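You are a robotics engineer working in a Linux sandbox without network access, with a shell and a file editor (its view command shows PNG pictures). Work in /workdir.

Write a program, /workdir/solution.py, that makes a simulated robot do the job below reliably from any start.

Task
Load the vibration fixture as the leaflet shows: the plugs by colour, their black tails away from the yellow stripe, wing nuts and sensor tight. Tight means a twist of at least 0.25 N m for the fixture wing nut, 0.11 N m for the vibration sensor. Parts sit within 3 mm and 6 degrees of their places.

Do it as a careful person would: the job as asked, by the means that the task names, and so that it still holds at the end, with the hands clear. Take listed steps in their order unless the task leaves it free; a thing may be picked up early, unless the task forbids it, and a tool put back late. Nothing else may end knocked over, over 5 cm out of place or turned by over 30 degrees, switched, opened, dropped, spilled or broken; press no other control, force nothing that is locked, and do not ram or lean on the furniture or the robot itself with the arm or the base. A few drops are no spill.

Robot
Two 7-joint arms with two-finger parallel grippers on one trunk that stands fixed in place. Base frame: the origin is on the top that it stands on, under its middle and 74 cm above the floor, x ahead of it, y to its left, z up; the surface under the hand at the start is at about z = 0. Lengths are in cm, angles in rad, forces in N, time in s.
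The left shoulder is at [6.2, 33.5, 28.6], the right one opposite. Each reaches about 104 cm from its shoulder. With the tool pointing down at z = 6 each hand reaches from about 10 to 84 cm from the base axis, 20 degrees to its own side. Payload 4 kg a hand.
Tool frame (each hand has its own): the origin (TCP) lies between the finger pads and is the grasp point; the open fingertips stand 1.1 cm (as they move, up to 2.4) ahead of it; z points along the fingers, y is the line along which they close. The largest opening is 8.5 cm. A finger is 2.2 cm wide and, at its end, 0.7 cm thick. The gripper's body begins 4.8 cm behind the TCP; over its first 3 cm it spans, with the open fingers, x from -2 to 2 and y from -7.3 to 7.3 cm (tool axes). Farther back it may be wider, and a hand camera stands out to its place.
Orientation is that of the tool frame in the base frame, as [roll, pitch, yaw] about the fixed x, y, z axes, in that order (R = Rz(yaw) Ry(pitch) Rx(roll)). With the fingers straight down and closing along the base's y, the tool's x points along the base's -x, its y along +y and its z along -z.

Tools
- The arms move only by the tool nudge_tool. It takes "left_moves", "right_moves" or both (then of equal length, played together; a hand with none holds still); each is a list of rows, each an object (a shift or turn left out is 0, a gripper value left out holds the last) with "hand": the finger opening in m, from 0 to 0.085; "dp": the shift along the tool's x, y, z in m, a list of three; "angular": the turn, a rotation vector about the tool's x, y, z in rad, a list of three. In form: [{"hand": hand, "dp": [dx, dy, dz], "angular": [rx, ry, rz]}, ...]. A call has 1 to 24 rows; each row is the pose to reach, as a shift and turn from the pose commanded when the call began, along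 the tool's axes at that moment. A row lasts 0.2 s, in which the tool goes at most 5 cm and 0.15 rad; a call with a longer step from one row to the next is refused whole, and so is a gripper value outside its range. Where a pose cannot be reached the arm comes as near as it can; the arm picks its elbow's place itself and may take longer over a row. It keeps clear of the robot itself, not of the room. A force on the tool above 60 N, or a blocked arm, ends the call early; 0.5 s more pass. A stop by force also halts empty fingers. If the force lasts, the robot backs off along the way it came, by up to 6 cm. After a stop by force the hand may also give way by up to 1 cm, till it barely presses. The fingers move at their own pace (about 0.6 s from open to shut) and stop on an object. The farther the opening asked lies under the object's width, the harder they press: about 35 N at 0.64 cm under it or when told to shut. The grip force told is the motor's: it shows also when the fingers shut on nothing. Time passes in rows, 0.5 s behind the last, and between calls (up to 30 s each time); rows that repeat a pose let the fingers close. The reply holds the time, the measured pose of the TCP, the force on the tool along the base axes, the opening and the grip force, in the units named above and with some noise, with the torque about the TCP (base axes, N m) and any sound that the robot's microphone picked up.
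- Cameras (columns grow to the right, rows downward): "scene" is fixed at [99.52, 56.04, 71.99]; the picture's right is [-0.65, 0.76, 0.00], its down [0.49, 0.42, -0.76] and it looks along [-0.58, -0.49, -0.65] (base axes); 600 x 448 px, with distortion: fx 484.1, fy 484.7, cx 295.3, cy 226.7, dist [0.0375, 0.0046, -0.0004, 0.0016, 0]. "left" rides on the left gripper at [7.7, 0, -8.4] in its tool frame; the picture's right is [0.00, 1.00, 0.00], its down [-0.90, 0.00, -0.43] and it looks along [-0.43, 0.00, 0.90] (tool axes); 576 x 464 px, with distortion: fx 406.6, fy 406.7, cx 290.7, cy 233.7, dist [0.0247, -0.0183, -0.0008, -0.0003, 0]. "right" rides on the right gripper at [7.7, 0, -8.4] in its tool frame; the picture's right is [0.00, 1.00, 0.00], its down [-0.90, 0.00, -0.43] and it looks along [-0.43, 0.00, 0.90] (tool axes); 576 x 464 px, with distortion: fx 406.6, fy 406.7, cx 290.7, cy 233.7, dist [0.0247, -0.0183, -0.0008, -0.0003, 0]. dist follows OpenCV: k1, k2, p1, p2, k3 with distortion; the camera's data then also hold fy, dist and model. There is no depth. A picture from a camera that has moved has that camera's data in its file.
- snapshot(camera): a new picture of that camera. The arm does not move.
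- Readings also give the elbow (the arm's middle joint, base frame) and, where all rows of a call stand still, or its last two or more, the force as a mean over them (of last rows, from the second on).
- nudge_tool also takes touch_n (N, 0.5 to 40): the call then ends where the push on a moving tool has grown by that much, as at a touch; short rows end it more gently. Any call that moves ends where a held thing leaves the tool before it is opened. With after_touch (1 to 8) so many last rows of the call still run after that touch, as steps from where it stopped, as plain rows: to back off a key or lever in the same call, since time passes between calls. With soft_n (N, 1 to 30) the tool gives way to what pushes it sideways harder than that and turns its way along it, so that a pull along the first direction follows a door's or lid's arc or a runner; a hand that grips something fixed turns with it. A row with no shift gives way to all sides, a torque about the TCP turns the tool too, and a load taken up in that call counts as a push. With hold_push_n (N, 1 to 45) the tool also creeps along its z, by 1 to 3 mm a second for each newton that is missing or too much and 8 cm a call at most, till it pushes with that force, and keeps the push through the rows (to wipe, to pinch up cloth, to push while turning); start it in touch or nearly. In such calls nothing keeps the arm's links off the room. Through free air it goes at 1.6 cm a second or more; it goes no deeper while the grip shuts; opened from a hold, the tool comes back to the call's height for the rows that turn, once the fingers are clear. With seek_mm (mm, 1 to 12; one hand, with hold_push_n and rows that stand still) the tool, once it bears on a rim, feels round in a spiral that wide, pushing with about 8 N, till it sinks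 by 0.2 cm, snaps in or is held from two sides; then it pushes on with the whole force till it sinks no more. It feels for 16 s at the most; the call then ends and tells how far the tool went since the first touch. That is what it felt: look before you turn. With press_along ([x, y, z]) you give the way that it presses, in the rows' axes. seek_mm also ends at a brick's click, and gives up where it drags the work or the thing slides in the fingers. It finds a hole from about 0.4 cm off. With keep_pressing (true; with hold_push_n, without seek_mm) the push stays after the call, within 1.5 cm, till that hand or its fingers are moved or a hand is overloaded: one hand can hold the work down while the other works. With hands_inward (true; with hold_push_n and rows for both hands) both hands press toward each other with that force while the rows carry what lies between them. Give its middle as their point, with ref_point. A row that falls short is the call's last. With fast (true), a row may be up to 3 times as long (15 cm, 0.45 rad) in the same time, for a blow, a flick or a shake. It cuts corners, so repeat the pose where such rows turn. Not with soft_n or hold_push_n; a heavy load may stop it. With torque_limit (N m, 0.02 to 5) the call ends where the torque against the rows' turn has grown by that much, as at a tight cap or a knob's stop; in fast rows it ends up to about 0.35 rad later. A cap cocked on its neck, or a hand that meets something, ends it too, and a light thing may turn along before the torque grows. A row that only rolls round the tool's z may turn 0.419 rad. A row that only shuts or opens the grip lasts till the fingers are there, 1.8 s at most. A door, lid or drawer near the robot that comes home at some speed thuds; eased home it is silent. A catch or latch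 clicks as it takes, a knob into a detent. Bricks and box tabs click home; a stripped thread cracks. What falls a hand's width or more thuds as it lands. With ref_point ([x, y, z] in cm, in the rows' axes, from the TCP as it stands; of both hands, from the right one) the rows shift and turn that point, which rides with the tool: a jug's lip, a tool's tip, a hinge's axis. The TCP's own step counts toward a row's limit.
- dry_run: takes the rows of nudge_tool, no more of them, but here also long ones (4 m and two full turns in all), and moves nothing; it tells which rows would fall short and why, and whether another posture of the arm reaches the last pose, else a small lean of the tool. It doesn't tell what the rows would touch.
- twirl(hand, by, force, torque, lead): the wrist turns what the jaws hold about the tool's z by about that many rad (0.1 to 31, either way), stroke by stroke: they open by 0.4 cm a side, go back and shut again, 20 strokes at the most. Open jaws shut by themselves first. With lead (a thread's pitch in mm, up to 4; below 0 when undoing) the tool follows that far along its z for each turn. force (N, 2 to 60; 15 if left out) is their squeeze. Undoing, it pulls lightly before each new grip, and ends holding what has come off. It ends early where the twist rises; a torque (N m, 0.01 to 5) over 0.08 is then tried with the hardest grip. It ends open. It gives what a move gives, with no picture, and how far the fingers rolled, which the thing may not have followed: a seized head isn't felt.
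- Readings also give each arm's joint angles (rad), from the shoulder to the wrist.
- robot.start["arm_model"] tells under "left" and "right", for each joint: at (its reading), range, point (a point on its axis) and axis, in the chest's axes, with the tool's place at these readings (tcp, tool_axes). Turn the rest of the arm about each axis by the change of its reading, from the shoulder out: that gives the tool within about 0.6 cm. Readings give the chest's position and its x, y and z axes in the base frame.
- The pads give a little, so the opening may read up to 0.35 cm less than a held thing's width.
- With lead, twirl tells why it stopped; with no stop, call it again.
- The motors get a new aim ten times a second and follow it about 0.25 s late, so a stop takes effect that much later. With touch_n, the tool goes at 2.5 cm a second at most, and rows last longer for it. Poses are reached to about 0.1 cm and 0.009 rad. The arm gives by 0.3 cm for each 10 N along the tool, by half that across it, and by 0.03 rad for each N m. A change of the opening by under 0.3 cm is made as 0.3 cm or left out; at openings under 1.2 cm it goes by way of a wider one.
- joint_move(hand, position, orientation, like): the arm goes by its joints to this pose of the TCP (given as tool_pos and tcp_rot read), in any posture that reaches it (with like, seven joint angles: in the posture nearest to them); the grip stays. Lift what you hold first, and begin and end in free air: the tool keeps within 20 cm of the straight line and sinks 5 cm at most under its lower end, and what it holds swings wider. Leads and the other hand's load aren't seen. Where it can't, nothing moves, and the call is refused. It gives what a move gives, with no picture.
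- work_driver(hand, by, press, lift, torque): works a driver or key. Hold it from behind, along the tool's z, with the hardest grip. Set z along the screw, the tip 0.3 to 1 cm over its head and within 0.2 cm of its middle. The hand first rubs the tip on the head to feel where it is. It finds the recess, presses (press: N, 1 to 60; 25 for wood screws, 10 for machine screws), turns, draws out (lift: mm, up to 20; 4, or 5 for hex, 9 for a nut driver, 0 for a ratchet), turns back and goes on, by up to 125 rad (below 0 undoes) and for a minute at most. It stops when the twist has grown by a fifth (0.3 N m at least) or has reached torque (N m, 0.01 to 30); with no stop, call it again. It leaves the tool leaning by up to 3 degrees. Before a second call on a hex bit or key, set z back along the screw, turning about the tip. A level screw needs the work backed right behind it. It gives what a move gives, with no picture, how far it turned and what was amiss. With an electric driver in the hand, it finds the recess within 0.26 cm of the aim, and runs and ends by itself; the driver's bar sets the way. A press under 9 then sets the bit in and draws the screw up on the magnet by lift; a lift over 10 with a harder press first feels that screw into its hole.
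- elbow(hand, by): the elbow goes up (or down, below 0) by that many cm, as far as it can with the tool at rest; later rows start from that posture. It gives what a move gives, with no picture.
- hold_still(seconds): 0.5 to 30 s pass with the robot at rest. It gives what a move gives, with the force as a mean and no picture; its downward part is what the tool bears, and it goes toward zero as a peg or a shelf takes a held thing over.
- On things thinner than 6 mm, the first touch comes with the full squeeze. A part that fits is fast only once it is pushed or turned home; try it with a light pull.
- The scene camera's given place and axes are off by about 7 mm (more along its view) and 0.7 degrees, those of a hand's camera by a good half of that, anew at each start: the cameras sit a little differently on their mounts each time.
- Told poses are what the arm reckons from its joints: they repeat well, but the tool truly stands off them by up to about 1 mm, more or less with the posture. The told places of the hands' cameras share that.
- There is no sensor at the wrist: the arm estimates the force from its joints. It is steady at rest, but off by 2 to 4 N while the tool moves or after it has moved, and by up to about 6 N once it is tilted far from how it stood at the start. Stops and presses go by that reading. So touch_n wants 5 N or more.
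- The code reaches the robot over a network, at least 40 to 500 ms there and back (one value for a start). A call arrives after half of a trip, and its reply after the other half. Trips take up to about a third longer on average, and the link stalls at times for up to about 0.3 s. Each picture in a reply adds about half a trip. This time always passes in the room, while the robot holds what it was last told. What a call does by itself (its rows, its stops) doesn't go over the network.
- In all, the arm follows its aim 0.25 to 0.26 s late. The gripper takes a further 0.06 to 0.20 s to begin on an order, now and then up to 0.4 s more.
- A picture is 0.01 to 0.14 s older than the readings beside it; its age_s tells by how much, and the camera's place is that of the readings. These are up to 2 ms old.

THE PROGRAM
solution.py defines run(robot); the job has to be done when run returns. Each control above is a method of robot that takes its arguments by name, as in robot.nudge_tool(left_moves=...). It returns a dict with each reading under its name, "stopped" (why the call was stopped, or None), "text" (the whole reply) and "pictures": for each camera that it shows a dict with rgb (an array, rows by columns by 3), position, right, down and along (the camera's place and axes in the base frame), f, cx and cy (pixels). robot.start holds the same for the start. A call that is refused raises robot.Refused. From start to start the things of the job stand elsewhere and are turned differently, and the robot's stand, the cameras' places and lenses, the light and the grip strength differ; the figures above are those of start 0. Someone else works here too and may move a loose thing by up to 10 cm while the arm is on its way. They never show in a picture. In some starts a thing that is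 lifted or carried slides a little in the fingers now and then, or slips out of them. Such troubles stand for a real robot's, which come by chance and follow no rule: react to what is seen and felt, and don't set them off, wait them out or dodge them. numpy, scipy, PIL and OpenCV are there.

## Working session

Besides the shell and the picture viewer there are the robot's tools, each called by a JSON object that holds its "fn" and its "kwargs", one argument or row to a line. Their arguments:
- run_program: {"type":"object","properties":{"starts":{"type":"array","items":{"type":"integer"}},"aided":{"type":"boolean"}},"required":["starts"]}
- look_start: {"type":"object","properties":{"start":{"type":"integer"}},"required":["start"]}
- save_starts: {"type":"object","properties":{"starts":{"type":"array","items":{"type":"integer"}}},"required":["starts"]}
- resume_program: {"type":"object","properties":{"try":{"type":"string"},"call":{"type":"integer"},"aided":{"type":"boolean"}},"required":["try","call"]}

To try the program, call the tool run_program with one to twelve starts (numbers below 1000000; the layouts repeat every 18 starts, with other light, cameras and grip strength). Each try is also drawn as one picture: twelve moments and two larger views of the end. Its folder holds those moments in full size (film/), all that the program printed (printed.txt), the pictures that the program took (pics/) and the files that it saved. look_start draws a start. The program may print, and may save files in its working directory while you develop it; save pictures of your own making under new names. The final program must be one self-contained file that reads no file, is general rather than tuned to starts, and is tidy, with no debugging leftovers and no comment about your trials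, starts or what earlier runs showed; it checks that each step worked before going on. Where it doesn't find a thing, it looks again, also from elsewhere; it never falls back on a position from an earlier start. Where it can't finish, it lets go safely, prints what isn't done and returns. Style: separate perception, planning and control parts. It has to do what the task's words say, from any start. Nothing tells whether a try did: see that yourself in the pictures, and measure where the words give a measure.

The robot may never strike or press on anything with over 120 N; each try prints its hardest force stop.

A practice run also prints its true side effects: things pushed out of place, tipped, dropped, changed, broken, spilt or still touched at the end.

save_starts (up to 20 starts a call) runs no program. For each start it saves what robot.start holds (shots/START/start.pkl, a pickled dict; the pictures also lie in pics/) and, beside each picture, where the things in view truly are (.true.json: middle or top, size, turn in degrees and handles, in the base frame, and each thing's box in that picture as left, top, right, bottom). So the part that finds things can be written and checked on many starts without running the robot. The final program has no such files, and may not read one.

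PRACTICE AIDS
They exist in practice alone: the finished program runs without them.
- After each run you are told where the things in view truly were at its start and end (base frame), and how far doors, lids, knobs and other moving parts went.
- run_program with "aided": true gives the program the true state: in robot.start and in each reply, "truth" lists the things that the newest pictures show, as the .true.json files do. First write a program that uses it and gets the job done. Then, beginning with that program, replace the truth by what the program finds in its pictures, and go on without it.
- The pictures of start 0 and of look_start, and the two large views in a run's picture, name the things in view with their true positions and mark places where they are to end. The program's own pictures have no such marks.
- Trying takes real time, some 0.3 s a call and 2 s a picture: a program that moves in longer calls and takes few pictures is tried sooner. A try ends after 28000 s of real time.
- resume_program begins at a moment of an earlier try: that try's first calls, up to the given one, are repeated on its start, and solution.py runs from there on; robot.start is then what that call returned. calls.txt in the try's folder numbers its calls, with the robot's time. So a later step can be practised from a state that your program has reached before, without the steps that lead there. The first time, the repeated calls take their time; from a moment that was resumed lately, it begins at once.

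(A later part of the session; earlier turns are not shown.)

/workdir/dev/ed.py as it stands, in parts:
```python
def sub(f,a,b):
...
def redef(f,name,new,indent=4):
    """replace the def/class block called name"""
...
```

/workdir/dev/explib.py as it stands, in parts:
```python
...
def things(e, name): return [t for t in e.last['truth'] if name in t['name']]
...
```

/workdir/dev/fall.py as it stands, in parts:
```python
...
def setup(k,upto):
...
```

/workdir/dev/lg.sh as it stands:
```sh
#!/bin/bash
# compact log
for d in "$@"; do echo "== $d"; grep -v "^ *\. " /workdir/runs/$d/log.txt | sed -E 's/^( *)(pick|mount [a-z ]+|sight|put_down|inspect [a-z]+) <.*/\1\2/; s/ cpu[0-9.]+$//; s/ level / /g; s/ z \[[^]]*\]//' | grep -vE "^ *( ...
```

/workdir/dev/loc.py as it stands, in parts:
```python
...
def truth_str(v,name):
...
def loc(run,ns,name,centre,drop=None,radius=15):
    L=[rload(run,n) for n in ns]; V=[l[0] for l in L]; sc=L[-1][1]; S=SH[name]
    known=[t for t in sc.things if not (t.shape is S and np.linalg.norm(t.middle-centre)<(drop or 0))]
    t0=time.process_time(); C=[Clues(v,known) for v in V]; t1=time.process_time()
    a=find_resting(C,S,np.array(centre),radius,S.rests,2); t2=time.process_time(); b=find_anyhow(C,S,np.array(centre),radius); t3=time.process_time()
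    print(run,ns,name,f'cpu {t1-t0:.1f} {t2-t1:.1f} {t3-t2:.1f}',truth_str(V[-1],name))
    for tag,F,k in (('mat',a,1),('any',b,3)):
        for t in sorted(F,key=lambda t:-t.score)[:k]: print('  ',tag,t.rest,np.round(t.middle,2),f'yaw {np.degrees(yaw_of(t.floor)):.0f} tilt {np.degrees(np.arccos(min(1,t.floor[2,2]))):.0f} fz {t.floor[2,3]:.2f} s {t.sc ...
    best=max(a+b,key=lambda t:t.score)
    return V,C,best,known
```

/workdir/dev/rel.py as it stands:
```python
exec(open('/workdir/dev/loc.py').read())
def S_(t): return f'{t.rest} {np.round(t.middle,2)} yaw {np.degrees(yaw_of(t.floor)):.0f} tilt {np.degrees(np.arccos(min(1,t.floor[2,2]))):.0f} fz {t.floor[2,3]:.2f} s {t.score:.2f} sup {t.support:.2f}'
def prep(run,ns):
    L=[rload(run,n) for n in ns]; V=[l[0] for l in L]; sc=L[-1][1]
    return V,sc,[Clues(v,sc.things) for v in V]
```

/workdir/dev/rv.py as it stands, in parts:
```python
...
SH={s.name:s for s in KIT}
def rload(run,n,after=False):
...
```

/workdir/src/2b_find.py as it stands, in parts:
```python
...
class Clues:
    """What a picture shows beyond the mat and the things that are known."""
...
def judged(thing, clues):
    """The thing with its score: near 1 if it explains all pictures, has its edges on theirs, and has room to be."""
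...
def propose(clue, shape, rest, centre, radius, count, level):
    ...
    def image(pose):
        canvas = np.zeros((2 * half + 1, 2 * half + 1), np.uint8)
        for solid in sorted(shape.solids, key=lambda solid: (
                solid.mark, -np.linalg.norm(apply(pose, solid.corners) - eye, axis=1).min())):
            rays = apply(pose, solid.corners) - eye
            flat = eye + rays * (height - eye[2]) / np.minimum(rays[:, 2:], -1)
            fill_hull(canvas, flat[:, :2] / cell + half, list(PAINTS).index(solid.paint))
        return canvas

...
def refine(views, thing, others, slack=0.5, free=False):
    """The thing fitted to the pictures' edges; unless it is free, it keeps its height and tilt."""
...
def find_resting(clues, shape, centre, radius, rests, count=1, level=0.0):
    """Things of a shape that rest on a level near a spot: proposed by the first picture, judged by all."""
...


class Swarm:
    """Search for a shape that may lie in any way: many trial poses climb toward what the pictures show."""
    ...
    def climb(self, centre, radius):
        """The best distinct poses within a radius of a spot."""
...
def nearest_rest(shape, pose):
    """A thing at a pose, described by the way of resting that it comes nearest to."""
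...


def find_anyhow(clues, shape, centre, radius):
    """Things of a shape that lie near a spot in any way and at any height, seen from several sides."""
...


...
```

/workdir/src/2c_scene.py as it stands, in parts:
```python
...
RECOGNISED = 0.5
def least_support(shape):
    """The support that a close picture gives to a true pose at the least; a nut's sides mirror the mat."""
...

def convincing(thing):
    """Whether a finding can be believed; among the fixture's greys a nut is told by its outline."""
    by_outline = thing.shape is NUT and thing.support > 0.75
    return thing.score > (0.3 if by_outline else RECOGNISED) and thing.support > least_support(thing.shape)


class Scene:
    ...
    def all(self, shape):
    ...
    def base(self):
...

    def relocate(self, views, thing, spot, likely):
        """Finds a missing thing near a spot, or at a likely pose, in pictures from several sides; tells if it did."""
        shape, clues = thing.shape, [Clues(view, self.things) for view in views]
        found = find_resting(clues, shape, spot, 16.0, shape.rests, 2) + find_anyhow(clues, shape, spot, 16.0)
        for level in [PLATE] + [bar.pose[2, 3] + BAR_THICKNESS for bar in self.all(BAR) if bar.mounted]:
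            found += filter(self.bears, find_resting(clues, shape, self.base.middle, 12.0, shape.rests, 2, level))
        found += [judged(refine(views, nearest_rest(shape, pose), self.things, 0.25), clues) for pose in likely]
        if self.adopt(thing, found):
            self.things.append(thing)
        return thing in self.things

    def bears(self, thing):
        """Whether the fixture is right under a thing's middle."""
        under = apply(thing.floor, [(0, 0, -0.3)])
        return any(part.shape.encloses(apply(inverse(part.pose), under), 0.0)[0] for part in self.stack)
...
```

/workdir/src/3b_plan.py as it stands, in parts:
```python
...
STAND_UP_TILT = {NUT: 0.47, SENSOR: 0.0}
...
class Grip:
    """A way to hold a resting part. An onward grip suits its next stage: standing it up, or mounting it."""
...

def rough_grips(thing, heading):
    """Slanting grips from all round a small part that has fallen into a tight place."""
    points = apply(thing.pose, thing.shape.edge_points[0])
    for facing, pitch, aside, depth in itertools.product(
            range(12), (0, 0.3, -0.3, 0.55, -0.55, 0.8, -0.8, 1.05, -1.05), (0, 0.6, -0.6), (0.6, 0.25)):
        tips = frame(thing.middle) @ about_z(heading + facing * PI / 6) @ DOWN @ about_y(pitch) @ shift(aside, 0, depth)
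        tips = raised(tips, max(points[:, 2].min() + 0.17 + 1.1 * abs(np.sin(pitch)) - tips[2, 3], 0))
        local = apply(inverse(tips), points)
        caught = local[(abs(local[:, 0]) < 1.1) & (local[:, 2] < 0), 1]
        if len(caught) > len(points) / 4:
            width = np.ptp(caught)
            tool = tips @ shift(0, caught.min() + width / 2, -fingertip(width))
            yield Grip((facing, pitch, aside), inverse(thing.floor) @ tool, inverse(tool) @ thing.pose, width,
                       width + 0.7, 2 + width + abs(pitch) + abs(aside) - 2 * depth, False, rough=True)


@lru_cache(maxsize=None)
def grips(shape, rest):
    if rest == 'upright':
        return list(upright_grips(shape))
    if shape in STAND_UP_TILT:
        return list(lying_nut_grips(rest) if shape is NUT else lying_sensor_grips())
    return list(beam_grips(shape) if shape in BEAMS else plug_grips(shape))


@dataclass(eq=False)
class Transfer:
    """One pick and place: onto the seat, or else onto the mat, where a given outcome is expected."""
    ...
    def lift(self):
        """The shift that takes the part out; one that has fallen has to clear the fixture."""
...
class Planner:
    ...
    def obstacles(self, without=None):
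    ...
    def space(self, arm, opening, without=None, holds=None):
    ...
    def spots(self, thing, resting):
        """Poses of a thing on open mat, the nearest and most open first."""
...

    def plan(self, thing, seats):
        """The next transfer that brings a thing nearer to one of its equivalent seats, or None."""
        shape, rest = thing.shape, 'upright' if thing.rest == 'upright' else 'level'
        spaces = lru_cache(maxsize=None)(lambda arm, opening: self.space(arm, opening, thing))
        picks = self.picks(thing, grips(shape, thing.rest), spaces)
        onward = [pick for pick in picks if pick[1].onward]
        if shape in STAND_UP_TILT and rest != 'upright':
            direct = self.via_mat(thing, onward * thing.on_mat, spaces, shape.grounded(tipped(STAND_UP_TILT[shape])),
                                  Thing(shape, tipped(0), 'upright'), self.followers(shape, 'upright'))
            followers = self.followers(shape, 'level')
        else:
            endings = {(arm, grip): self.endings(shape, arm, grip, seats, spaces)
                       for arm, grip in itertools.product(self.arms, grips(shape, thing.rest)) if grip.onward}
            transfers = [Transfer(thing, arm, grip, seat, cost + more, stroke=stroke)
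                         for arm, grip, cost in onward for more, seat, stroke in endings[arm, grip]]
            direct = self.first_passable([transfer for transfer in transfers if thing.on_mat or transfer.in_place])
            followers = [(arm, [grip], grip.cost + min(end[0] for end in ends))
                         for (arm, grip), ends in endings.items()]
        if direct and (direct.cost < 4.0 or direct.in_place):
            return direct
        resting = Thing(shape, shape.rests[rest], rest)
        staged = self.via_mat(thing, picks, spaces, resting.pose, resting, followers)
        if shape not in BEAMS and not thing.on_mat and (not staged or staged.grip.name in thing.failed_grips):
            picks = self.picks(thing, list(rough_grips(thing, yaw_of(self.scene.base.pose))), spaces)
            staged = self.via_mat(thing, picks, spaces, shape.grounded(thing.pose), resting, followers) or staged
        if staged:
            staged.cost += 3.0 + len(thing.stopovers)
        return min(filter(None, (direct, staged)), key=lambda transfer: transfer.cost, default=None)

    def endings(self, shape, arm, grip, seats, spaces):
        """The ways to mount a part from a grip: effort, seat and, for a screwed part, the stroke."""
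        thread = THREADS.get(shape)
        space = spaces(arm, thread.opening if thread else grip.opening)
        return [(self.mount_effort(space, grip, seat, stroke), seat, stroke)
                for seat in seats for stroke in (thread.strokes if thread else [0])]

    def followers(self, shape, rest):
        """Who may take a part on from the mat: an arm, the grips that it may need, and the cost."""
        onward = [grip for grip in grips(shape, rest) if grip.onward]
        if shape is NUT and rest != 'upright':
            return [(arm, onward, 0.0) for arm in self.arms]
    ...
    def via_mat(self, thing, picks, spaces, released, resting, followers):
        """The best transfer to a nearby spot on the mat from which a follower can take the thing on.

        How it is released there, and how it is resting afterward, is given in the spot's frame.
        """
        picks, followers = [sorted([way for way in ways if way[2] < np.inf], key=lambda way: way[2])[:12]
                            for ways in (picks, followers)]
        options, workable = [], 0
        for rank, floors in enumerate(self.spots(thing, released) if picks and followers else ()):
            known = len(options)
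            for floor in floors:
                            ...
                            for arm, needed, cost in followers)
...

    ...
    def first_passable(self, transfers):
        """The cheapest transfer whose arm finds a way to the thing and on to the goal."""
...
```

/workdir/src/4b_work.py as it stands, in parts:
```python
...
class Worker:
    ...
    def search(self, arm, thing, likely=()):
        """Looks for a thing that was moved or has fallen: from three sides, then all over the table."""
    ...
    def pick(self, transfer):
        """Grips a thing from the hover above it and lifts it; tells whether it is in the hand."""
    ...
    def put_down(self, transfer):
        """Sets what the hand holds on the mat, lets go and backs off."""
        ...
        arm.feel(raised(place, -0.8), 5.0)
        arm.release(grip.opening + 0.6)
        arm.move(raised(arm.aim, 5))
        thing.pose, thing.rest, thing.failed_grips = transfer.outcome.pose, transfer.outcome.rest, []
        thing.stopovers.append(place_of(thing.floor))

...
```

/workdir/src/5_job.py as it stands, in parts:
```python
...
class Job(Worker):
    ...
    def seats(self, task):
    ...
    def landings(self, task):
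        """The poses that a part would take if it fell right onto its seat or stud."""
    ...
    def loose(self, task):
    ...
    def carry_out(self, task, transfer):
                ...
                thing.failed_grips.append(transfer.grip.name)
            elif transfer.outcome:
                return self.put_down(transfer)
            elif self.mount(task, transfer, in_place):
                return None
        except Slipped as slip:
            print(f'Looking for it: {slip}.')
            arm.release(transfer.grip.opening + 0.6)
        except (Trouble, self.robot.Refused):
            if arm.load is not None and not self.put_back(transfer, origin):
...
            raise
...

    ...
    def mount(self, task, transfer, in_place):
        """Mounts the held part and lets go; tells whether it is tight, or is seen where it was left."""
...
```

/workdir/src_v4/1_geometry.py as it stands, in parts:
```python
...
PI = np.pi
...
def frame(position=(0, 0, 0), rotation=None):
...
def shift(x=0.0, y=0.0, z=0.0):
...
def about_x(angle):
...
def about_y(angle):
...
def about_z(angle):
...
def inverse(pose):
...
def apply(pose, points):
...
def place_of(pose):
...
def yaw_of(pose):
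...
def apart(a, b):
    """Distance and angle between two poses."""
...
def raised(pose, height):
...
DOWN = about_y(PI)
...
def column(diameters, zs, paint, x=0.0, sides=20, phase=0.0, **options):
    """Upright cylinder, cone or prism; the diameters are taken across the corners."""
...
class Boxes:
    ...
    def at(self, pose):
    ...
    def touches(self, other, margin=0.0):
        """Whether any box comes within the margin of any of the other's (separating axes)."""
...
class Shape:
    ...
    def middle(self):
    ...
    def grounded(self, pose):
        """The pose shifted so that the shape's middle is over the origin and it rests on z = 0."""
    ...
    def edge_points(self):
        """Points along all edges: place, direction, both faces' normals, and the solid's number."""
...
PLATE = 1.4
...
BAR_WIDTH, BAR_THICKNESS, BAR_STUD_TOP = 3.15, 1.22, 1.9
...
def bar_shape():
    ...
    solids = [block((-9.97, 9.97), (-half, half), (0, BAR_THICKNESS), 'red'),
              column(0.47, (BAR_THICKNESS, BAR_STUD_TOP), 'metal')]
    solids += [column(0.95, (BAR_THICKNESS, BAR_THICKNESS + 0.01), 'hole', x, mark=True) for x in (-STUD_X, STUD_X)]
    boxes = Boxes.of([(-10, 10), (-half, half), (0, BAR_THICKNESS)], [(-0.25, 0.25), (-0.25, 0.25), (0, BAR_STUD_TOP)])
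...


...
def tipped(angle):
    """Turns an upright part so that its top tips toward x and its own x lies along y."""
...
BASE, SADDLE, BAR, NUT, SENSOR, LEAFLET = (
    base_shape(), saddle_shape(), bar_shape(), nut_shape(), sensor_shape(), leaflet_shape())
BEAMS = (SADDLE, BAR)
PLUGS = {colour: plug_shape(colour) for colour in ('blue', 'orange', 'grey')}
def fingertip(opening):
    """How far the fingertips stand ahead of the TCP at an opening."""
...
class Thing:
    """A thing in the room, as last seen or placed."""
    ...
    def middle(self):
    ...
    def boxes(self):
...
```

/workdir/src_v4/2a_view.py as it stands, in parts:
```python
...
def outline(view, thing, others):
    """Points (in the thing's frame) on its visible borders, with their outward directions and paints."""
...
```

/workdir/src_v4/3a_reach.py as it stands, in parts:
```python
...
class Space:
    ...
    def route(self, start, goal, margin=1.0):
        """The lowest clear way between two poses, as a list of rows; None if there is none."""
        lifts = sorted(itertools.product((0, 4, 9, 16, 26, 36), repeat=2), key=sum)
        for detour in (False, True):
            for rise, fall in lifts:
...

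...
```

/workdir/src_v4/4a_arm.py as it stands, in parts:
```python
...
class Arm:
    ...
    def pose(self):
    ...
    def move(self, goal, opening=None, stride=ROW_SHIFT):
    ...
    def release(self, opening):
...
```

```bash
cd /workdir && W=230 dev/lg.sh 029_start13 | sed -n '/INJECTED at \[-2/,/INJECTED at \[-8/p' | sed -E 's/ \[\[.*\]\]//' | head -30;  W=230 dev/lg.sh 029_start0 | sed -n '/INJECTED at \[[78].*, [34]/,/INJECTED at \[-2/p' | sed -E 's/ \[\[.*\]\]//' | head -30; grep -n -B22 -A14 "orange plug is not seen" runs/029_start13/log.txt | grep -v "^[0-9]*- *\. " | cut -c1-220 | head -24
```

```text
  INJECTED at [-2.8, -4.7, 0.0]
  !! Slipped INJECTED wing nut
search right <wing nut upright [48.2, 13.19, 14.33] yaw -45.9 t0 s0.63/0.71>
  relocate [v76,v77,v78] <wing nut upright [48.2, 13.19, 14.33] yaw -45.9 t0 s0.63/0.71> [48.2, 13.19, 14.33] [[41.22, 16.33, 10.62],[41.22, 16.33, 10.62],[41.22, 16.33, 10.62],[41.22, 16.33, 10.62],[41.22, 16.33, 10.62],[41.22, 1
  relocate [v79,v80,v81] <wing nut rolled left [45.72, 11.97, 2.24] yaw -138.0 t0 s0.45/0.78> [49.75, 18.47, 5.75] [[41.22, 16.33, 10.62],[41.22, 16.33, 10.62],[41.22, 16.33, 10.62],[41.22, 16.33, 10.62],[41.22, 16.33, 10.62],[41.
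next_transfer [left wing nut,right wing nut] -> [left wing nut,<T right <wing nut rolled left [45.72, 11.97, 2.24] yaw -138.0 t0 s0.45/0.78> grip [3.0, -0.3, 0.0] to [57.8, 3.7, 0.8] st0.0 c10.3>] 
  recognise [v82,v83] <wing nut rolled left [45.72, 11.97, 2.24] yaw -138.0 t0 s0.45/0.78> -> False  d[0.0, 0.0, 0.0] r[-0.0, -0.0, 0.0] sup0.78 TRUE [45.8, 12.0, 2.2] yaw -47.0 tilt 90
  search right <wing nut rolled left [45.72, 11.97, 2.24] yaw -138.0 t0 s0.45/0.78>
    relocate [v84,v85,v86] <wing nut rolled left [45.72, 11.97, 2.24] yaw -138.0 t0 s0.45/0.78> [45.72, 11.97, 2.24] [] -> False  d[0.0, 0.0, 0.0] r[-0.0, -0.0, 0.0] sup0.78 TRUE [45.8, 12.0, 2.2] yaw -47.0 tilt 90
    relocate [v87,v88,v89] <wing nut rolled left [45.74, 11.98, 2.24] yaw -138.1 t0 s0.46/0.79> [49.75, 18.47, 5.75] [] -> True  d[0.01, -0.0, -0.02] r[-0.0, -0.1, 0.0] sup0.79 TRUE [45.8, 12.0, 2.2] yaw -47.0 tilt 90
next_transfer [left wing nut,right wing nut] -> [left wing nut,<T right <wing nut rolled left [45.74, 11.98, 2.24] yaw -138.1 t0 s0.46/0.79> grip [3.0, -0.3, 0.0] to [57.8, 3.7, 0.8] st0.0 c10.3>] 
  work_free right <wing nut rolled left [45.74, 11.98, 2.24] yaw -138.1 t0 s0.46/0.79> [0.57, -2.29, 7.64]
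  => work_free True
put_down
next_transfer [left wing nut,right wing nut] -> [left wing nut,<T left <wing nut [57.0, 3.0, 0.85] yaw -0.0 t0 s0.46/0.79> grip [0.0, 0.0, 0.0] to [60.6, -1.2, 0.4] upright st0.0 c2.9>] 
  recognise [v90,v91] <wing nut rolled left [57.07, 3.23, 0.84] yaw -146.0 t0 s0.76/0.63> -> True  d[0.79, -0.0, 1.92] r[-24.7, -144.2, 7.6] sup0.63 TRUE [56.9, 3.2, 0.8] yaw -57.0 tilt 90
next_transfer [left wing nut,right wing nut] -> [left wing nut,<T left <wing nut rolled left [57.07, 3.23, 0.84] yaw -146.0 t0 s0.76/0.63> grip [0.0, 0.0, 0.11] to [60.6, -1.2, 0.4] upright st0.0 c3.1>] 
put_down
next_transfer [left wing nut,right wing nut] -> [left wing nut,<T left <wing nut upright [61.0, -1.0, 1.01] yaw 120.0 t0 s0.76/0.63> grip [0.0, 3.14, 0.0, 0.0, 1.69] to [41.2, 16.3, 9.8] seat st3.1 c2.4>] 
  recognise [v92,v93] <wing nut upright [60.55, -1.2, 1.01] yaw -46.6 t0 s0.65/0.74> -> True  d[0.05, 0.49, 0.0] r[-0.0, -0.0, -166.6] sup0.74 TRUE [60.5, -1.3, 1.0] yaw 133.0 tilt 0
next_transfer [left wing nut,right wing nut] -> [left wing nut,<T left <wing nut upright [60.55, -1.2, 1.01] yaw -46.6 t0 s0.65/0.74> grip [0.0, 0.0, 0.0, 0.0, 1.69] to [41.2, 16.3, 9.8] seat st3.1 c2.0>] 
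mount left wing nut
  INJECTED at [-7.6, -4.2, 0.0]
  !! Slipped INJECTED wing nut
search left <wing nut upright [43.37, 12.5, 14.33] yaw 44.1 t0 s0.65/0.74>
  relocate [v94,v95,v96] <wing nut rolled right [46.05, 9.98, 0.84] yaw -56.9 t0 s0.82/0.67> [43.37, 12.5, 14.33] [[41.22, 16.33, 10.62],[41.22, 16.33, 10.62],[41.22, 16.33, 10.62],[41.22, 16.33, 10.62],[41.22, 16.33, 10.62],[41.2
next_transfer [left wing nut,right wing nut] -> [left wing nut,<T left <wing nut rolled right [46.05, 9.98, 0.84] yaw -56.9 t0 s0.82/0.67> grip [0.0, 0.0, 0.11] to [60.6, 2.8, 0.4] upright st0.0 c6.9>] 
  recognise [v97,v98] <wing nut rolled right [46.03, 9.96, 0.84] yaw -56.8 t0 s0.61/0.67> -> True  d[-0.02, -0.01, 0.0] r[-0.0, 0.0, -0.0] sup0.67 TRUE [46.0, 9.9, 0.8] yaw -148.0 tilt 90
next_transfer [left wing nut,right wing nut] -> [left wing nut,<T left <wing nut rolled right [46.03, 9.96, 0.84] yaw -56.8 t0 s0.61/0.67> grip [0.0, 0.0, 0.11] to [60.6, 2.8, 0.4] upright st0.0 c6.3>] 
=> pick False
  INJECTED at [7.9, 3.7, 0.0]
  !! Slipped INJECTED sensor
search left <sensor upright [52.58, 16.64, 14.88] yaw 92.4 t0 s0.83/0.76>
  relocate [v105,v106,v107] <sensor upright [52.67, 16.62, 2.96] yaw -152.2 t0 s0.54/0.68> [52.58, 16.64, 14.88] [[44.93, 12.66, 10.12],[44.93, 12.66, 10.12],[44.93, 12.66, 10.12],[44.93, 12.66, 10.12],[44.93, 12.66, 10.12],[44.93
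next_transfer [vibration sensor] -> [vibration sensor,<T left <sensor upright [52.67, 16.62, 2.96] yaw -152.2 t0 s0.54/0.68> grip [8.0, -0.55, 0.6] to [65.0, 19.0, 0.0] upright st0.0 c18.5>] 
  recognise [v108,v109] <sensor upright [52.67, 16.62, 2.96] yaw -152.2 t0 s0.54/0.68> -> False  d[0.0, 0.0, 0.0] r[0.0, 0.0, 0.0] sup0.68 TRUE [52.7, 16.6, 3.0] yaw -176.0 tilt 0
  search left <sensor upright [52.67, 16.62, 2.96] yaw -152.2 t0 s0.54/0.68>
    relocate [v110,v111,v112] <sensor upright [52.67, 16.6, 2.96] yaw 90.6 t0 s0.54/0.64> [52.67, 16.62, 2.96] [] -> True  d[0.01, 0.02, 0.0] r[-0.0, -0.0, -117.2] sup0.64 TRUE [52.7, 16.6, 3.0] yaw -176.0 tilt 0
next_transfer [vibration sensor] -> [vibration sensor,<T left <sensor upright [52.67, 16.6, 2.96] yaw 90.6 t0 s0.54/0.64> grip [2.0, 0.55, -0.6] to [65.0, 19.0, 0.0] upright st0.0 c18.5>] 
  work_free left <sensor upright [52.67, 16.6, 2.96] yaw 90.6 t0 s0.54/0.64> [1.93, 3.71, 6.82]
  => work_free True
put_down
next_transfer [vibration sensor] -> [vibration sensor,<T left <sensor upright [65.0, 19.0, 1.56] yaw 0.0 t0 s0.54/0.64> grip [0.0, 4.19, 0.0, 0.0, 1.9] to [44.9, 12.7, 9.8] seat st3.1 c2.2>] 
  recognise [v113] <sensor upright [65.0, 19.01, 1.56] yaw 33.4 t0 s0.83/0.79> -> True  d[0.0, 0.01, 0.0] r[0.0, 0.0, 33.4] sup0.79 TRUE [65.0, 19.0, 1.6] yaw -176.0 tilt 0
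next_transfer [vibration sensor] -> [vibration sensor,<T left <sensor upright [65.0, 19.01, 1.56] yaw 33.4 t0 s0.83/0.79> grip [0.0, 3.14, 0.0, 0.0, 1.9] to [44.9, 12.7, 9.8] seat st3.1 c1.9>] 
mount vibration sensor
  INJECTED at [-2.0, 4.6, 0.0]
230-  track_part v37 <blue plug level [44.97, 18.57, 3.6] yaw 104.1 t0 s0.88/0.77> -> True  d[-0.06, 0.02, 0.0] r[0.0, 0.0, 0.1] sup0.77 TRUE [45.0, 18.6, 3.6] yaw 14.0 tilt 0 z [2.2, 5.0] cpu0.0
231-=> mount True
232-next_transfer [lower orange plug,lower grey plug] -> [lower orange plug,<T left <orange plug level [29.38, -6.04, 1.4] yaw -67.2 t0 s0.73/0.89> grip [2.26, 0.0, 0.0, 0.0, 1.79] to [49.7, 18.5, 3.6] seat st0.0 c1.9>] 
235-inspect left <orange plug level [29.38, -6.04, 1.4] yaw -67.2 t0 s0.73/0.89>
237-  recognise [v38] <orange plug level [29.31, -5.95, 1.4] yaw -67.0 t0 s0.81/0.91> -> True  d[-0.11, -0.04, 0.0] r[0.0, 0.0, 0.3] sup0.91 TRUE [29.2, -5.9, 1.4] yaw -157.0 tilt 0 z [0.0, 2.8] cpu0.1
238-=> inspect True
239-next_transfer [lower orange plug,lower grey plug] -> [lower orange plug,<T left <orange plug level [29.31, -5.95, 1.4] yaw -67.0 t0 s0.81/0.91> grip [2.26, 0.0, 0.0, 0.0, 1.79] to [49.7, 18.5, 3.6] seat st0.0 c0.9>] 
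240-pick <T left <orange plug level [29.31, -5.95, 1.4] yaw -67.0 t0 s0.81/0.91> grip [2.26, 0.0, 0.0, 0.0, 1.79] to [49.7, 18.5, 3.6] seat st0.0 c0.9>
245-=> pick True
246-mount lower orange plug <T left <orange plug level [29.33, -6.0, 4.37] yaw -67.0 t0 s0.81/0.91> grip [2.26, 0.0, 0.0, 0.0, 1.79] to [49.7, 18.5, 3.6] seat st0.0 c0.9> False
247-  sight <T left <orange plug level [29.33, -6.0, 4.37] yaw -67.0 t0 s0.81/0.91> grip [2.26, 0.0, 0.0, 0.0, 1.79] to [49.7, 18.5, 3.6] seat st0.0 c0.9> ..
251-    track_held v39 <orange plug level [49.39, 19.75, 7.09] yaw 103.8 t0 s0.81/0.03> -> False  d[-0.01, -0.0, 0.01] r[-0.0, 0.0, -0.0] sup0.03 TRUE [49.3, 19.8, 5.8] yaw 14.0 tilt 34 z [2.2, 9.3] cpu0.2
252:    !! Trouble the orange plug is not seen in the fingers
253:  !! Trouble the orange plug is not seen in the fingers
254-put_back <T left <orange plug level [49.39, 19.75, 7.09] yaw 103.8 t0 s0.81/0.03> grip [2.26, 0.0, 0.0, 0.0, 1.79] to [49.7, 18.5, 3.6] seat st0.0 c0.9> <orange plug level [29.31, -5.95, 1.4] yaw -67.0 t0 s0.00/0.00>
255-  put_down <T left <orange plug level [49.39, 19.75, 7.09] yaw 103.8 t0 s0.81/0.03> grip [2.26, 0.0, 0.0, 0.0, 1.79] to [28.8, -4.8, 1.4] level st0.0 c0.0>
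261-=> put_back True
262-next_transfer [lower orange plug,lower grey plug] -> [lower orange plug,<T right <orange plug level [29.31, -5.95, 1.4] yaw -67.0 t0 s0.81/0.03> grip [2.6, 3.14, -0.25, 0.0, 1.79] to [49.7, 18.5, 3.6] seat st0.0 c2.2
265-inspect right <orange plug level [29.31, -5.95, 1.4] yaw -67.0 t0 s0.81/0.03>
267-  recognise [v40] <orange plug level [29.8, -6.81, 1.4] yaw -67.5 t0 s0.77/0.90> -> True  d[0.98, 0.13, 0.0] r[0.0, 0.0, -0.5] sup0.90 TRUE [29.8, -6.8, 1.4] yaw -157.0 tilt 0 z [0.0, 2.8] cpu0.1
```

```bash
cd /workdir && python - <<'E'
exec(open('dev/ed.py').read())
# lowest crossing
sub('3a_reach.py','''        lifts = sorted(itertools.product((0, 4, 9, 16, 26, 36), repeat=2), key=sum)
''','''        climb = goal[2, 3] - start[2, 3]
        lifts = list(itertools.product((0, 4, 9, 16, 26, 36), repeat=2))
        lifts += [(max(climb, 0) + more, max(-climb, 0) + more) for more in (0, 2)]
        lifts.sort(key=lambda lift: sum(lift) + 2 * max(lift[0], lift[1] + climb))
''')
# finder
redef('2b_find.py','find_anyhow','''
def settle(clues, guess):
    """A guess fitted to pictures from several sides, with its height and tilt left free."""
    for slack in (0.4, 0.2):
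        guess = refine([clue.view for clue in clues], nearest_rest(guess.shape, guess.pose), clues[0].known, slack, True)
    return judged(guess, clues)
''',0)
redef('2c_scene.py','convincing','''
def convincing(thing):
    """Whether a finding can be believed; among the fixture's greys a grey part is told by its outline."""
    by_outline = thing.shape in (NUT, PLUGS['grey']) and thing.support > 0.7
    return thing.score > (0.3 if by_outline else RECOGNISED) and thing.support > least_support(thing.shape)
''',0)
redef('2c_scene.py','relocate','''
    def relocate(self, views, thing, spot, likely):
        """Finds a missing thing near a spot, or at a likely pose, in pictures from several sides; tells if it did."""
        shape, clues = thing.shape, [Clues(view, self.things) for view in views]
        perched = [guess for level in [PLATE] + [bar.pose[2, 3] + BAR_THICKNESS for bar in self.all(BAR) if bar.mounted]
                   for guess in find_resting(clues, shape, self.base.middle, 12.0, shape.rests, 2, level)]
        found = find_resting(clues, shape, spot, 16.0, shape.rests, 2) + list(filter(self.bears, perched))
        rough = sorted(perched, key=lambda guess: -guess.score)[:3] + Swarm(clues, shape).climb(spot, 16.0)
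        found += [settle(clues, guess) for guess in rough]
        found += [judged(refine(views, nearest_rest(shape, pose), self.things, 0.25), clues) for pose in likely]
        if self.adopt(thing, found):
            self.things.append(thing)
        return thing in self.things
''')
sub('1_geometry.py','''              column(0.47, (BAR_THICKNESS, BAR_STUD_TOP), 'metal')]
''','''              column(0.47, (BAR_THICKNESS, BAR_STUD_TOP), 'metal'), column(0.6, (-0.01, 0), 'bare red', mark=True)]
''')
sub('2a_view.py','''    'blue':''','''    'bare red': ((0.70, 1.70), (-0.20, 0.20), (-1.2, 0.3)),  # under the bar's stud: tells which face is up
    'blue':''')
s=open('dev/loc.py').read().replace("b=find_anyhow(C,S,np.array(centre),radius)","b=[settle(C,g) for g in Swarm(C,S).climb(np.array(centre),radius)]"); open('dev/loc.py','w').write(s)
E
cat >> dev/rel.py <<'E'
def rel(run,ns,name,spot=None,likely=()):
    V,sc,C=prep(run,ns); t=Thing(SH[name],np.eye(4)); seen=[]
    ad=sc.adopt
    def adopt(th,found): seen.extend(found); return ad(th,found)
    sc.adopt=adopt; t0=time.process_time()
    r=sc.relocate(V,t,sc.base.middle if spot is None else np.array(spot),likely)
    print(run,ns,name,r,S_(t) if r else '',f'cpu {time.process_time()-t0:.1f}',[x for x in truth_str(V[-1],name) if np.linalg.norm(np.array(x[0])-sc.base.middle)<16 or name=='clamp bar'][:2])
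    return sorted(seen,key=lambda t:-t.score),sc,t
E
python - <<'E'
exec(open('/workdir/dev/rel.py').read())
for ns in ([31,32,33],[34,35,36],[37,38,39],[40,41,42]):
    F,sc,t=rel('029_start11',ns,'grey plug')
    for t in F[:2]: print('    ',S_(t))
F,sc,t=rel('029_start6',[55,56,57],'clamp bar')
for t in F[:9]: print('    ',S_(t))
E
```

```text
029_start11 [31, 32, 33] grey plug True level [ 16.64 -14.68   3.61] yaw 17 tilt 17 fz 2.27 s 0.46 sup 0.73 cpu 2.7 [([16.5, -14.6, 3.6], 107.0, 163)]
     level [ 16.64 -14.68   3.61] yaw 17 tilt 17 fz 2.27 s 0.46 sup 0.73
     level [ 16.66 -14.78   2.8 ] yaw 15 tilt 0 fz 1.40 s 0.35 sup 0.38
029_start11 [34, 35, 36] grey plug True level [ 16.61 -14.68   3.49] yaw 17 tilt 17 fz 2.16 s 0.44 sup 0.78 cpu 2.8 [([16.5, -14.6, 3.6], 107.0, 163)]
     level [ 16.61 -14.68   3.49] yaw 17 tilt 17 fz 2.16 s 0.44 sup 0.78
     level [ 16.52 -14.69   2.8 ] yaw 19 tilt 0 fz 1.40 s 0.35 sup 0.45
029_start11 [37, 38, 39] grey plug False  cpu 2.6 [([16.5, -14.6, 3.6], 107.0, 163)]
     level [ 16.62 -14.57   3.59] yaw 17 tilt 18 fz 2.26 s 0.46 sup 0.56
     level [ 16.63 -14.55   2.8 ] yaw 17 tilt 0 fz 1.40 s 0.39 sup 0.45
029_start11 [40, 41, 42] grey plug True level [ 16.64 -14.66   3.33] yaw 17 tilt 17 fz 1.99 s 0.42 sup 0.83 cpu 2.7 [([16.5, -14.6, 3.6], 107.0, 163)]
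     level [ 16.64 -14.66   3.33] yaw 17 tilt 17 fz 1.99 s 0.42 sup 0.83
     level [ 16.68 -14.63   2.8 ] yaw 17 tilt 0 fz 1.40 s 0.39 sup 0.67
029_start6 [55, 56, 57] clamp bar True level [51.24 13.65  1.96] yaw 79 tilt 14 fz 1.04 s 0.69 sup 0.96 cpu 3.3 [([51.2, 13.6, 2.0], -102.0, 15)]
     level [51.24 13.65  1.96] yaw 79 tilt 14 fz 1.04 s 0.69 sup 0.96
     level [51.24 13.64  1.97] yaw 79 tilt 15 fz 1.04 s 0.69 sup 0.97
     level [51.24 13.65  1.96] yaw 79 tilt 14 fz 1.04 s 0.69 sup 0.96
     level [51.24 13.65  1.96] yaw 79 tilt 14 fz 1.04 s 0.69 sup 0.95
     level [51.24 13.65  1.96] yaw -101 tilt 15 fz 1.04 s 0.69 sup 0.95
     level [51.24 13.65  1.96] yaw 79 tilt 14 fz 1.04 s 0.69 sup 0.95
     level [51.07 13.72  1.37] yaw -101 tilt 164 fz 2.28 s 0.65 sup 0.93
     level [51.07 13.72  1.37] yaw 79 tilt 164 fz 2.28 s 0.65 sup 0.92
     level [51.05 13.61  1.36] yaw 79 tilt 164 fz 2.28 s 0.61 sup 0.68
```

```bash
cd /workdir && python - <<'E'
exec(open('dev/ed.py').read())
sub('1_geometry.py','''              column(0.47, (BAR_THICKNESS, BAR_STUD_TOP), 'metal'), column(0.6, (-0.01, 0), 'bare red', mark=True)]
''','''              column(0.47, (BAR_THICKNESS, BAR_STUD_TOP), 'metal'),
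              column(0.6, (-0.005, 0), 'bare red', mark=True, sharp_from=np.inf)]
''')
sub('2b_find.py','''        for solid in sorted(shape.solids, key=lambda solid: (
''','''        upper = [solid for solid in shape.solids if apply(pose, solid.corners)[:, 2].max() > level + 0.1]
        for solid in sorted(upper, key=lambda solid: (
''')
redef('3b_plan.py','rough_grips','''
def rough_grips(thing, heading):
    """Grips for a part that lies in an odd way or in a tight place, slanting in from all round.

    For a beam, those that lean in over an end are onward: they can stand it on its other end.
    """
    beam = thing.shape in BEAMS
    points = apply(thing.pose, thing.shape.edge_points[0])
    facings = yaw_of(thing.pose) + np.arange(2) * PI if beam else heading + np.arange(12) * PI / 6
    for facing, pitch, aside, depth in itertools.product(
            facings, (0, 0.3, -0.3, 0.55, -0.55, 0.8, -0.8, 1.05, -1.05),
            (0, 3, -3, 6.5, -6.5) if beam else (0, 0.6, -0.6), (0.6, 0.25)):
        along = np.sign(thing.pose[:2, 0] @ (np.cos(facing), np.sin(facing)))
        level = frame(thing.middle + beam * along * aside * thing.pose[:3, 0]) @ about_z(facing) @ DOWN
        tips = level @ about_y(pitch) @ shift(aside * (not beam), 0, depth)
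        tips = raised(tips, max(points[:, 2].min() + 0.17 + 1.1 * abs(np.sin(pitch)) - tips[2, 3], 0))
        x, y, z = apply(inverse(tips), points).T
        caught, deep = y[(abs(x) < 1.1) & (z < 0)], y[(abs(x) < 1.1) & (z < -0.35)]
        if len(deep) and np.ptp(deep) > max(np.ptp(caught) - 0.3, 0.8):
            width = np.ptp(caught)
            tool = tips @ shift(0, caught.min() + width / 2, -fingertip(width))
            holds = inverse(tool) @ thing.pose @ about_z(PI * (beam and along * aside < 0))
            yield Grip((round(facing, 1), pitch, aside), inverse(thing.floor) @ tool, holds, width, width + 0.7,
                       2 + width + abs(pitch) + abs(aside) / thing.shape.radius - 2 * depth,
                       abs(aside) > 6 and pitch * np.sign(aside) > 0.5, rough=True)
''',0)
redef('3b_plan.py','plan','''
    def plan(self, thing, seats):
        """The next transfer that brings a thing nearer to one of its equivalent seats, or None."""
        shape, rest = thing.shape, 'upright' if thing.rest == 'upright' else 'level'
        spaces = lru_cache(maxsize=None)(lambda arm, opening: self.space(arm, opening, thing))
        overturned = shape in BEAMS and thing.pose[2, 2] < 0.6
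        picks = [] if overturned else self.picks(thing, grips(shape, thing.rest), spaces)
        onward = [pick for pick in picks if pick[1].onward]
        if shape in STAND_UP_TILT and rest != 'upright':
            direct = self.via_mat(thing, onward * thing.on_mat, spaces, shape.grounded(tipped(STAND_UP_TILT[shape])),
                                  Thing(shape, tipped(0), 'upright'), self.followers(shape, 'upright'))
            followers = self.followers(shape, 'level')
        else:
            endings = {(arm, grip): self.endings(shape, arm, grip, seats, spaces)
                       for arm, grip in itertools.product(self.arms, grips(shape, thing.rest)) if grip.onward}
            transfers = [Transfer(thing, arm, grip, seat, cost + more, stroke=stroke)
                         for arm, grip, cost in onward for more, seat, stroke in endings[arm, grip]]
            direct = self.first_passable([transfer for transfer in transfers if thing.on_mat or transfer.in_place])
            followers = [(arm, [grip], grip.cost + min(end[0] for end in ends))
                         for (arm, grip), ends in endings.items()]
        if direct and (direct.cost < 4.0 or direct.in_place):
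            return direct
        resting = Thing(shape, shape.rests[rest], rest)
        staged = self.via_mat(thing, picks, spaces, resting.pose, resting, followers)
        if not direct and (not staged or thing.failed_grips.count(staged.grip.name) > 1):
            staged = self.rescue(thing, spaces, resting, followers, overturned) or staged
        if staged:
            staged.cost += 3.0 + len(thing.stopovers)
        return min(filter(None, (direct, staged)), key=lambda transfer: transfer.cost, default=None)

    def rescue(self, thing, spaces, resting, followers, overturned):
        """A transfer to open mat by a rough grip; an overturned beam is stood on end there, to fall right side up."""
        shape = thing.shape
        picks = self.picks(thing, list(rough_grips(thing, yaw_of(self.scene.base.pose))), spaces)
        toppled = overturned and self.via_mat(thing, [pick for pick in picks if pick[1].onward], spaces,
                                              shift(-6) @ shape.grounded(about_y(-1.19)), resting, followers)
        if shape in BEAMS:  # the grips at its far end hold it as if it were turned end for end
            picks = [pick for pick in picks if apart(thing.floor @ pick[1].tool @ pick[1].holds, thing.pose)[1] < 1]
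        as_it_lies = shape.grounded(about_z(-yaw_of(thing.floor)) @ thing.pose)
        return toppled or self.via_mat(thing, picks, spaces, as_it_lies, resting, followers)
''')
sub('3b_plan.py','self.spots(thing, released) if','self.spots(thing, resting.pose) if')
sub('4b_work.py','''        arm.release(grip.opening + 0.6)
        arm.move(raised(arm.aim, 5))
''','''        arm.release(grip.opening + 0.6)
        arm.move(arm.aim @ shift(z=-5) if grip.rough else raised(arm.aim, 5))
''')
sub('5_job.py','''            elif transfer.outcome:
                return self.put_down(transfer)
            elif self.mount(task, transfer, in_place):
                return None
''','''            elif transfer.outcome:
                self.put_down(transfer)
                if not transfer.grip.rough:
                    return
            elif self.mount(task, transfer, in_place):
                return
''')
sub('5_job.py','        return self.search(arm, thing, self.landings(task))','        self.search(arm, thing, self.landings(task))')
E
cat > dev/stuck.py <<'E'
__name__='x'
import sys; _a=sys.argv[1:]; sys.argv=sys.argv[:1]
exec(open('/workdir/dev/fall.py').read()); exec(open('/workdir/dev/rel.py').read().replace("exec(open('/workdir/dev/loc.py').read())","exec(open('/workdir/dev/loc.py').read().replace('exec(','(lambda x:0)(',1)); exec(open('/workdir/dev/rv.py').read().split('if __name__')[0].split(chr(10),1)[1])"))
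def T_(x): return x and f'{x.arm.side} grip {np.round(x.grip.name,2)} rough {x.grip.rough} onward {x.grip.onward} w {x.grip.width:.2f} to {np.round(place_of(x.goal),1)} c {x.cost:.1f}'
def stuck(run,k,n,name,upto):
    j,task=setup(k,upto); v,sc=rload(run,n,True); j.scene.things=sc.things
    for t in sum(j.steps,[]):
        if t.part: t.part=min([u for u in sc.things if u.shape is t.shape],key=lambda u:apart(u.pose,j.seats(t)[0])[0])
    return j,task
E
python - <<'E'
exec(open('/workdir/dev/stuck.py').read())
for run,k,n,name,upto in (('029_start4',4,74,'wing nut',9),('029_start14',14,70,'wing nut',10),('029_start0',0,119,'sensor',11)):
    j,task=stuck(run,k,n,name,upto)
    for th in j.loose(task): t0=time.time(); print(run,S_(th),T_(j.planner.plan(th,j.seats(task))),f'{time.time()-t0:.0f}s')
for run,k,ns,name,upto in (('029_start6',6,[55,56,57],'clamp bar',8),('029_start11',11,[31,32,33],'grey plug',3)):
    F,sc,th=rel(run,ns,name); j,task=stuck(run,k,ns[-1],name,upto); j.scene.things=[t for t in j.scene.things if not(t.shape is th.shape and np.linalg.norm(t.middle-th.middle)<3)]+[th]
    t0=time.time(); print(run,S_(th),T_(j.planner.plan(th,j.seats(task))),f'{time.time()-t0:.0f}s')
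    if name=='clamp bar':
        th.pose=th.pose@shift(z=1.22)@about_x(PI); t0=time.time(); print(run,S_(th),T_(j.planner.plan(th,j.seats(task))),f'{time.time()-t0:.0f}s')
E
```

```text
029_start4 level [46.65 -5.99  0.85] yaw 127 tilt 0 fz 0.00 s 0.00 sup 0.00 right grip [5.8 0.8 0. ] rough True onward False w 3.74 to [29.  -4.   0.8] c 14.0 2s
029_start4 rolled left [44.11 -6.98  0.84] yaw -9 tilt 0 fz 0.00 s 0.00 sup 0.00 left grip [ 8.9  0.  -0.6] rough True onward False w 3.65 to [28.1 -4.5  0.8] c 10.2 1s
029_start14 upright [ 12.25 -10.78   1.01] yaw -176 tilt 0 fz 0.00 s 0.00 sup 0.00 left grip [ 4.1  0.  -0.6] rough True onward False w 2.46 to [ 17. -21.   0.] c 9.6 2s
029_start0 upright [42.69 17.03  2.96] yaw 147 tilt 0 fz 1.40 s 0.00 sup 0.00 None 1s
029_start6 [55, 56, 57] clamp bar True level [51.24 13.65  1.96] yaw 79 tilt 14 fz 1.04 s 0.69 sup 0.96 cpu 3.3 [([51.2, 13.6, 2.0], -102.0, 15)]
029_start6 level [51.24 13.65  1.96] yaw 79 tilt 14 fz 1.04 s 0.69 sup 0.96 left grip [-4.6   0.    0.17  0.    3.15] rough False onward False w 3.15 to [61. 11.  0.] c 7.3 2s
029_start6 level [51.09 13.72  1.31] yaw 79 tilt 166 fz 2.23 s 0.69 sup 0.96 None 0s
029_start11 [31, 32, 33] grey plug True level [ 16.64 -14.68   3.61] yaw 17 tilt 17 fz 2.27 s 0.46 sup 0.73 cpu 2.7 [([16.5, -14.6, 3.6], 107.0, 163)]
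029_start11 level [ 16.64 -14.68   3.61] yaw 17 tilt 17 fz 2.27 s 0.46 sup 0.73 left grip [2.26 3.14 0.25 0.   1.79] rough False onward True w 1.79 to [ 31.9 -25.6   1.4] c 6.2 1s
```

```bash
cd /workdir && python - <<'E'
exec(open('dev/ed.py').read())
redef('3b_plan.py','rough_grips','''
def rough_grips(thing, heading):
    """Grips for a part that lies in an odd way or in a tight place, slanting in from all round."""
    points = apply(thing.pose, thing.shape.edge_points[0])
    if thing.shape in BEAMS:
        facings, offsets = yaw_of(thing.pose) + np.arange(2) * PI, [(along, 0) for along in (0, 3, -3, 6.5, -6.5)]
    else:
        facings, offsets = heading + np.arange(12) * PI / 6, [(0, aside) for aside in (0, 0.6, -0.6)]
    for (number, facing), pitch, (along, aside), depth in itertools.product(
            enumerate(facings), (0, 0.3, -0.3, 0.55, -0.55, 0.8, -0.8, 1.05, -1.05), offsets, (0.6, 0.25)):
        tips = frame(thing.middle + along * thing.pose[:3, 0]) @ about_z(facing) @ DOWN @ about_y(pitch)
        tips = tips @ shift(aside, 0, depth)
        tips = raised(tips, max(points[:, 2].min() + 0.17 + 1.1 * abs(np.sin(pitch)) - tips[2, 3], 0))
        x, y, z = apply(inverse(tips), points).T
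        caught, deep = y[(abs(x) < 1.1) & (z < 0)], y[(abs(x) < 1.1) & (z < -0.35)]
        if len(deep) and np.ptp(deep) > max(np.ptp(caught) - 0.3, 0.8):
            width = np.ptp(caught)
            tool = tips @ shift(0, caught.min() + width / 2, -fingertip(width))
            yield Grip((number, pitch, along + aside), inverse(thing.floor) @ tool, inverse(tool) @ thing.pose, width,
                       width + 0.7, 2 + width + abs(pitch) + abs(aside) + abs(along) / 5 - 2 * depth, False, rough=True)
''',0)
redef('3b_plan.py','rescue','''
    def rescue(self, thing, spaces, resting, followers, overturned):
        """A transfer to open mat by a rough grip; an overturned beam is stood on end there, to fall right side up."""
        shape = thing.shape
        picks = self.picks(thing, list(rough_grips(thing, yaw_of(self.scene.base.pose))), spaces)
        for end in (about_z(0), about_z(PI)) if overturned else ():
            tools = [end @ inverse(grip.holds) for _, grip, _ in picks]
            over_end = [pick for pick, tool in zip(picks, tools) if tool[0, 3] > 5 and tool[0, 2] < -0.45]
            leaning = shift(-6) @ shape.grounded(about_y(-1.19) @ end)
            if transfer := self.via_mat(thing, over_end, spaces, leaning, resting, followers):
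                return transfer
        as_it_lies = shape.grounded(about_z(-yaw_of(thing.floor)) @ thing.pose)
        return self.via_mat(thing, picks, spaces, as_it_lies, resting, followers)
''')
E
cat > dev/flip.py <<'E'
import sys; _a=sys.argv[1:]; sys.argv=sys.argv[:1]
exec(open('/workdir/dev/fall.py').read())
def T_(x): return x and f'{x.arm.side[0]} {np.round(x.grip.name,2)} w{x.grip.width:.1f} {"TOPPLE" if abs(x.goal[2,0])>0.8 else "move"} c{x.cost:.0f}'
rng=np.random.default_rng(2)
for upto,roll in ((8,PI),(8,PI/2),(4,PI),(4,-PI/2)):
  for i in range(5):
    k=int(rng.integers(18)); j,task=setup(k,upto); sc=j.scene; th=j.loose(task)[0]; S=th.shape
    while True:
        p=sc.base.pose@shift(rng.uniform(-5,5),rng.choice((-1,1))*rng.uniform(7,11))@about_z(rng.normal()*.3)@S.grounded(about_x(roll))
        if not S.boxes.at(p).touches(j.planner.obstacles(th),0): break
    th.pose=p; line=f'{S.name} {roll:.1f} k{k} {np.round(th.middle[:2])}:'; t0=time.time()
    for n in range(4):
        tr=j.planner.plan(th,j.seats(task)); line+=f' {T_(tr)};'
        if not tr or abs(tr.goal[2,0])>0.8: break
        th.pose=tr.goal; th.stopovers.append(place_of(tr.outcome.floor))
    print(line,f'{time.time()-t0:.0f}s',flush=True)
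E
timeout 550 python dev/flip.py
```

```text
clamp bar 3.1 k15 [22. 14.]: None; 0s
clamp bar 3.1 k7 [41. 11.]: r [0.   0.55 6.5 ] w3.2 TOPPLE c12; 2s
clamp bar 3.1 k10 [60. 10.]: l [0.   0.55 6.5 ] w3.2 TOPPLE c12; 1s
clamp bar 3.1 k8 [58. 13.]: l [ 0.   -0.55 -6.5 ] w3.2 TOPPLE c12; 1s
clamp bar 3.1 k1 [56. 25.]: None; 0s
clamp bar 1.6 k14 [21.  7.]: r [ 0.   -0.55 -6.5 ] w1.2 TOPPLE c10; 1s
clamp bar 1.6 k0 [42. 23.]: l [ 1.   -0.55  6.5 ] w1.2 TOPPLE c10; 1s
clamp bar 1.6 k1 [58. 27.]: l [ 0.   -0.55 -6.5 ] w1.2 TOPPLE c9; 1s
clamp bar 1.6 k1 [40. 16.]: r [ 0  0 -3] w1.2 move c8; l [ 1.   -0.55  6.5 ] w1.2 TOPPLE c11; 4s
clamp bar 1.6 k5 [61. 21.]: l [0.   0.55 6.5 ] w1.2 TOPPLE c10; 2s
saddle 3.1 k12 [41. 19.]: l [0.   0.55 6.5 ] w4.6 TOPPLE c13; 1s
saddle 3.1 k17 [58.  2.]: l [0.   0.55 6.5 ] w4.6 TOPPLE c12; 1s
saddle 3.1 k13 [53. 10.]: l [ 1.    0.55 -6.5 ] w4.6 TOPPLE c12; 1s
saddle 3.1 k6 [38. 25.]: l [0.   0.55 6.5 ] w4.6 TOPPLE c14; 1s
saddle 3.1 k9 [43. 16.]: r [ 1.   -0.55  6.5 ] w4.6 TOPPLE c11; 2s
saddle -1.6 k10 [59.  8.]: l [0.   0.55 6.5 ] w3.6 TOPPLE c11; 1s
saddle -1.6 k10 [40. 12.]: l [ 1.   -0.55  6.5 ] w3.6 TOPPLE c11; 2s
saddle -1.6 k7 [45. 12.]: r [0.   0.55 6.5 ] w3.6 TOPPLE c10; 1s
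saddle -1.6 k2 [59.  2.]: r [0.   0.55 6.5 ] w3.6 TOPPLE c11; 1s
saddle -1.6 k10 [59. 10.]: r [ 1.   -0.55  6.5 ] w3.6 TOPPLE c10; 1s
```

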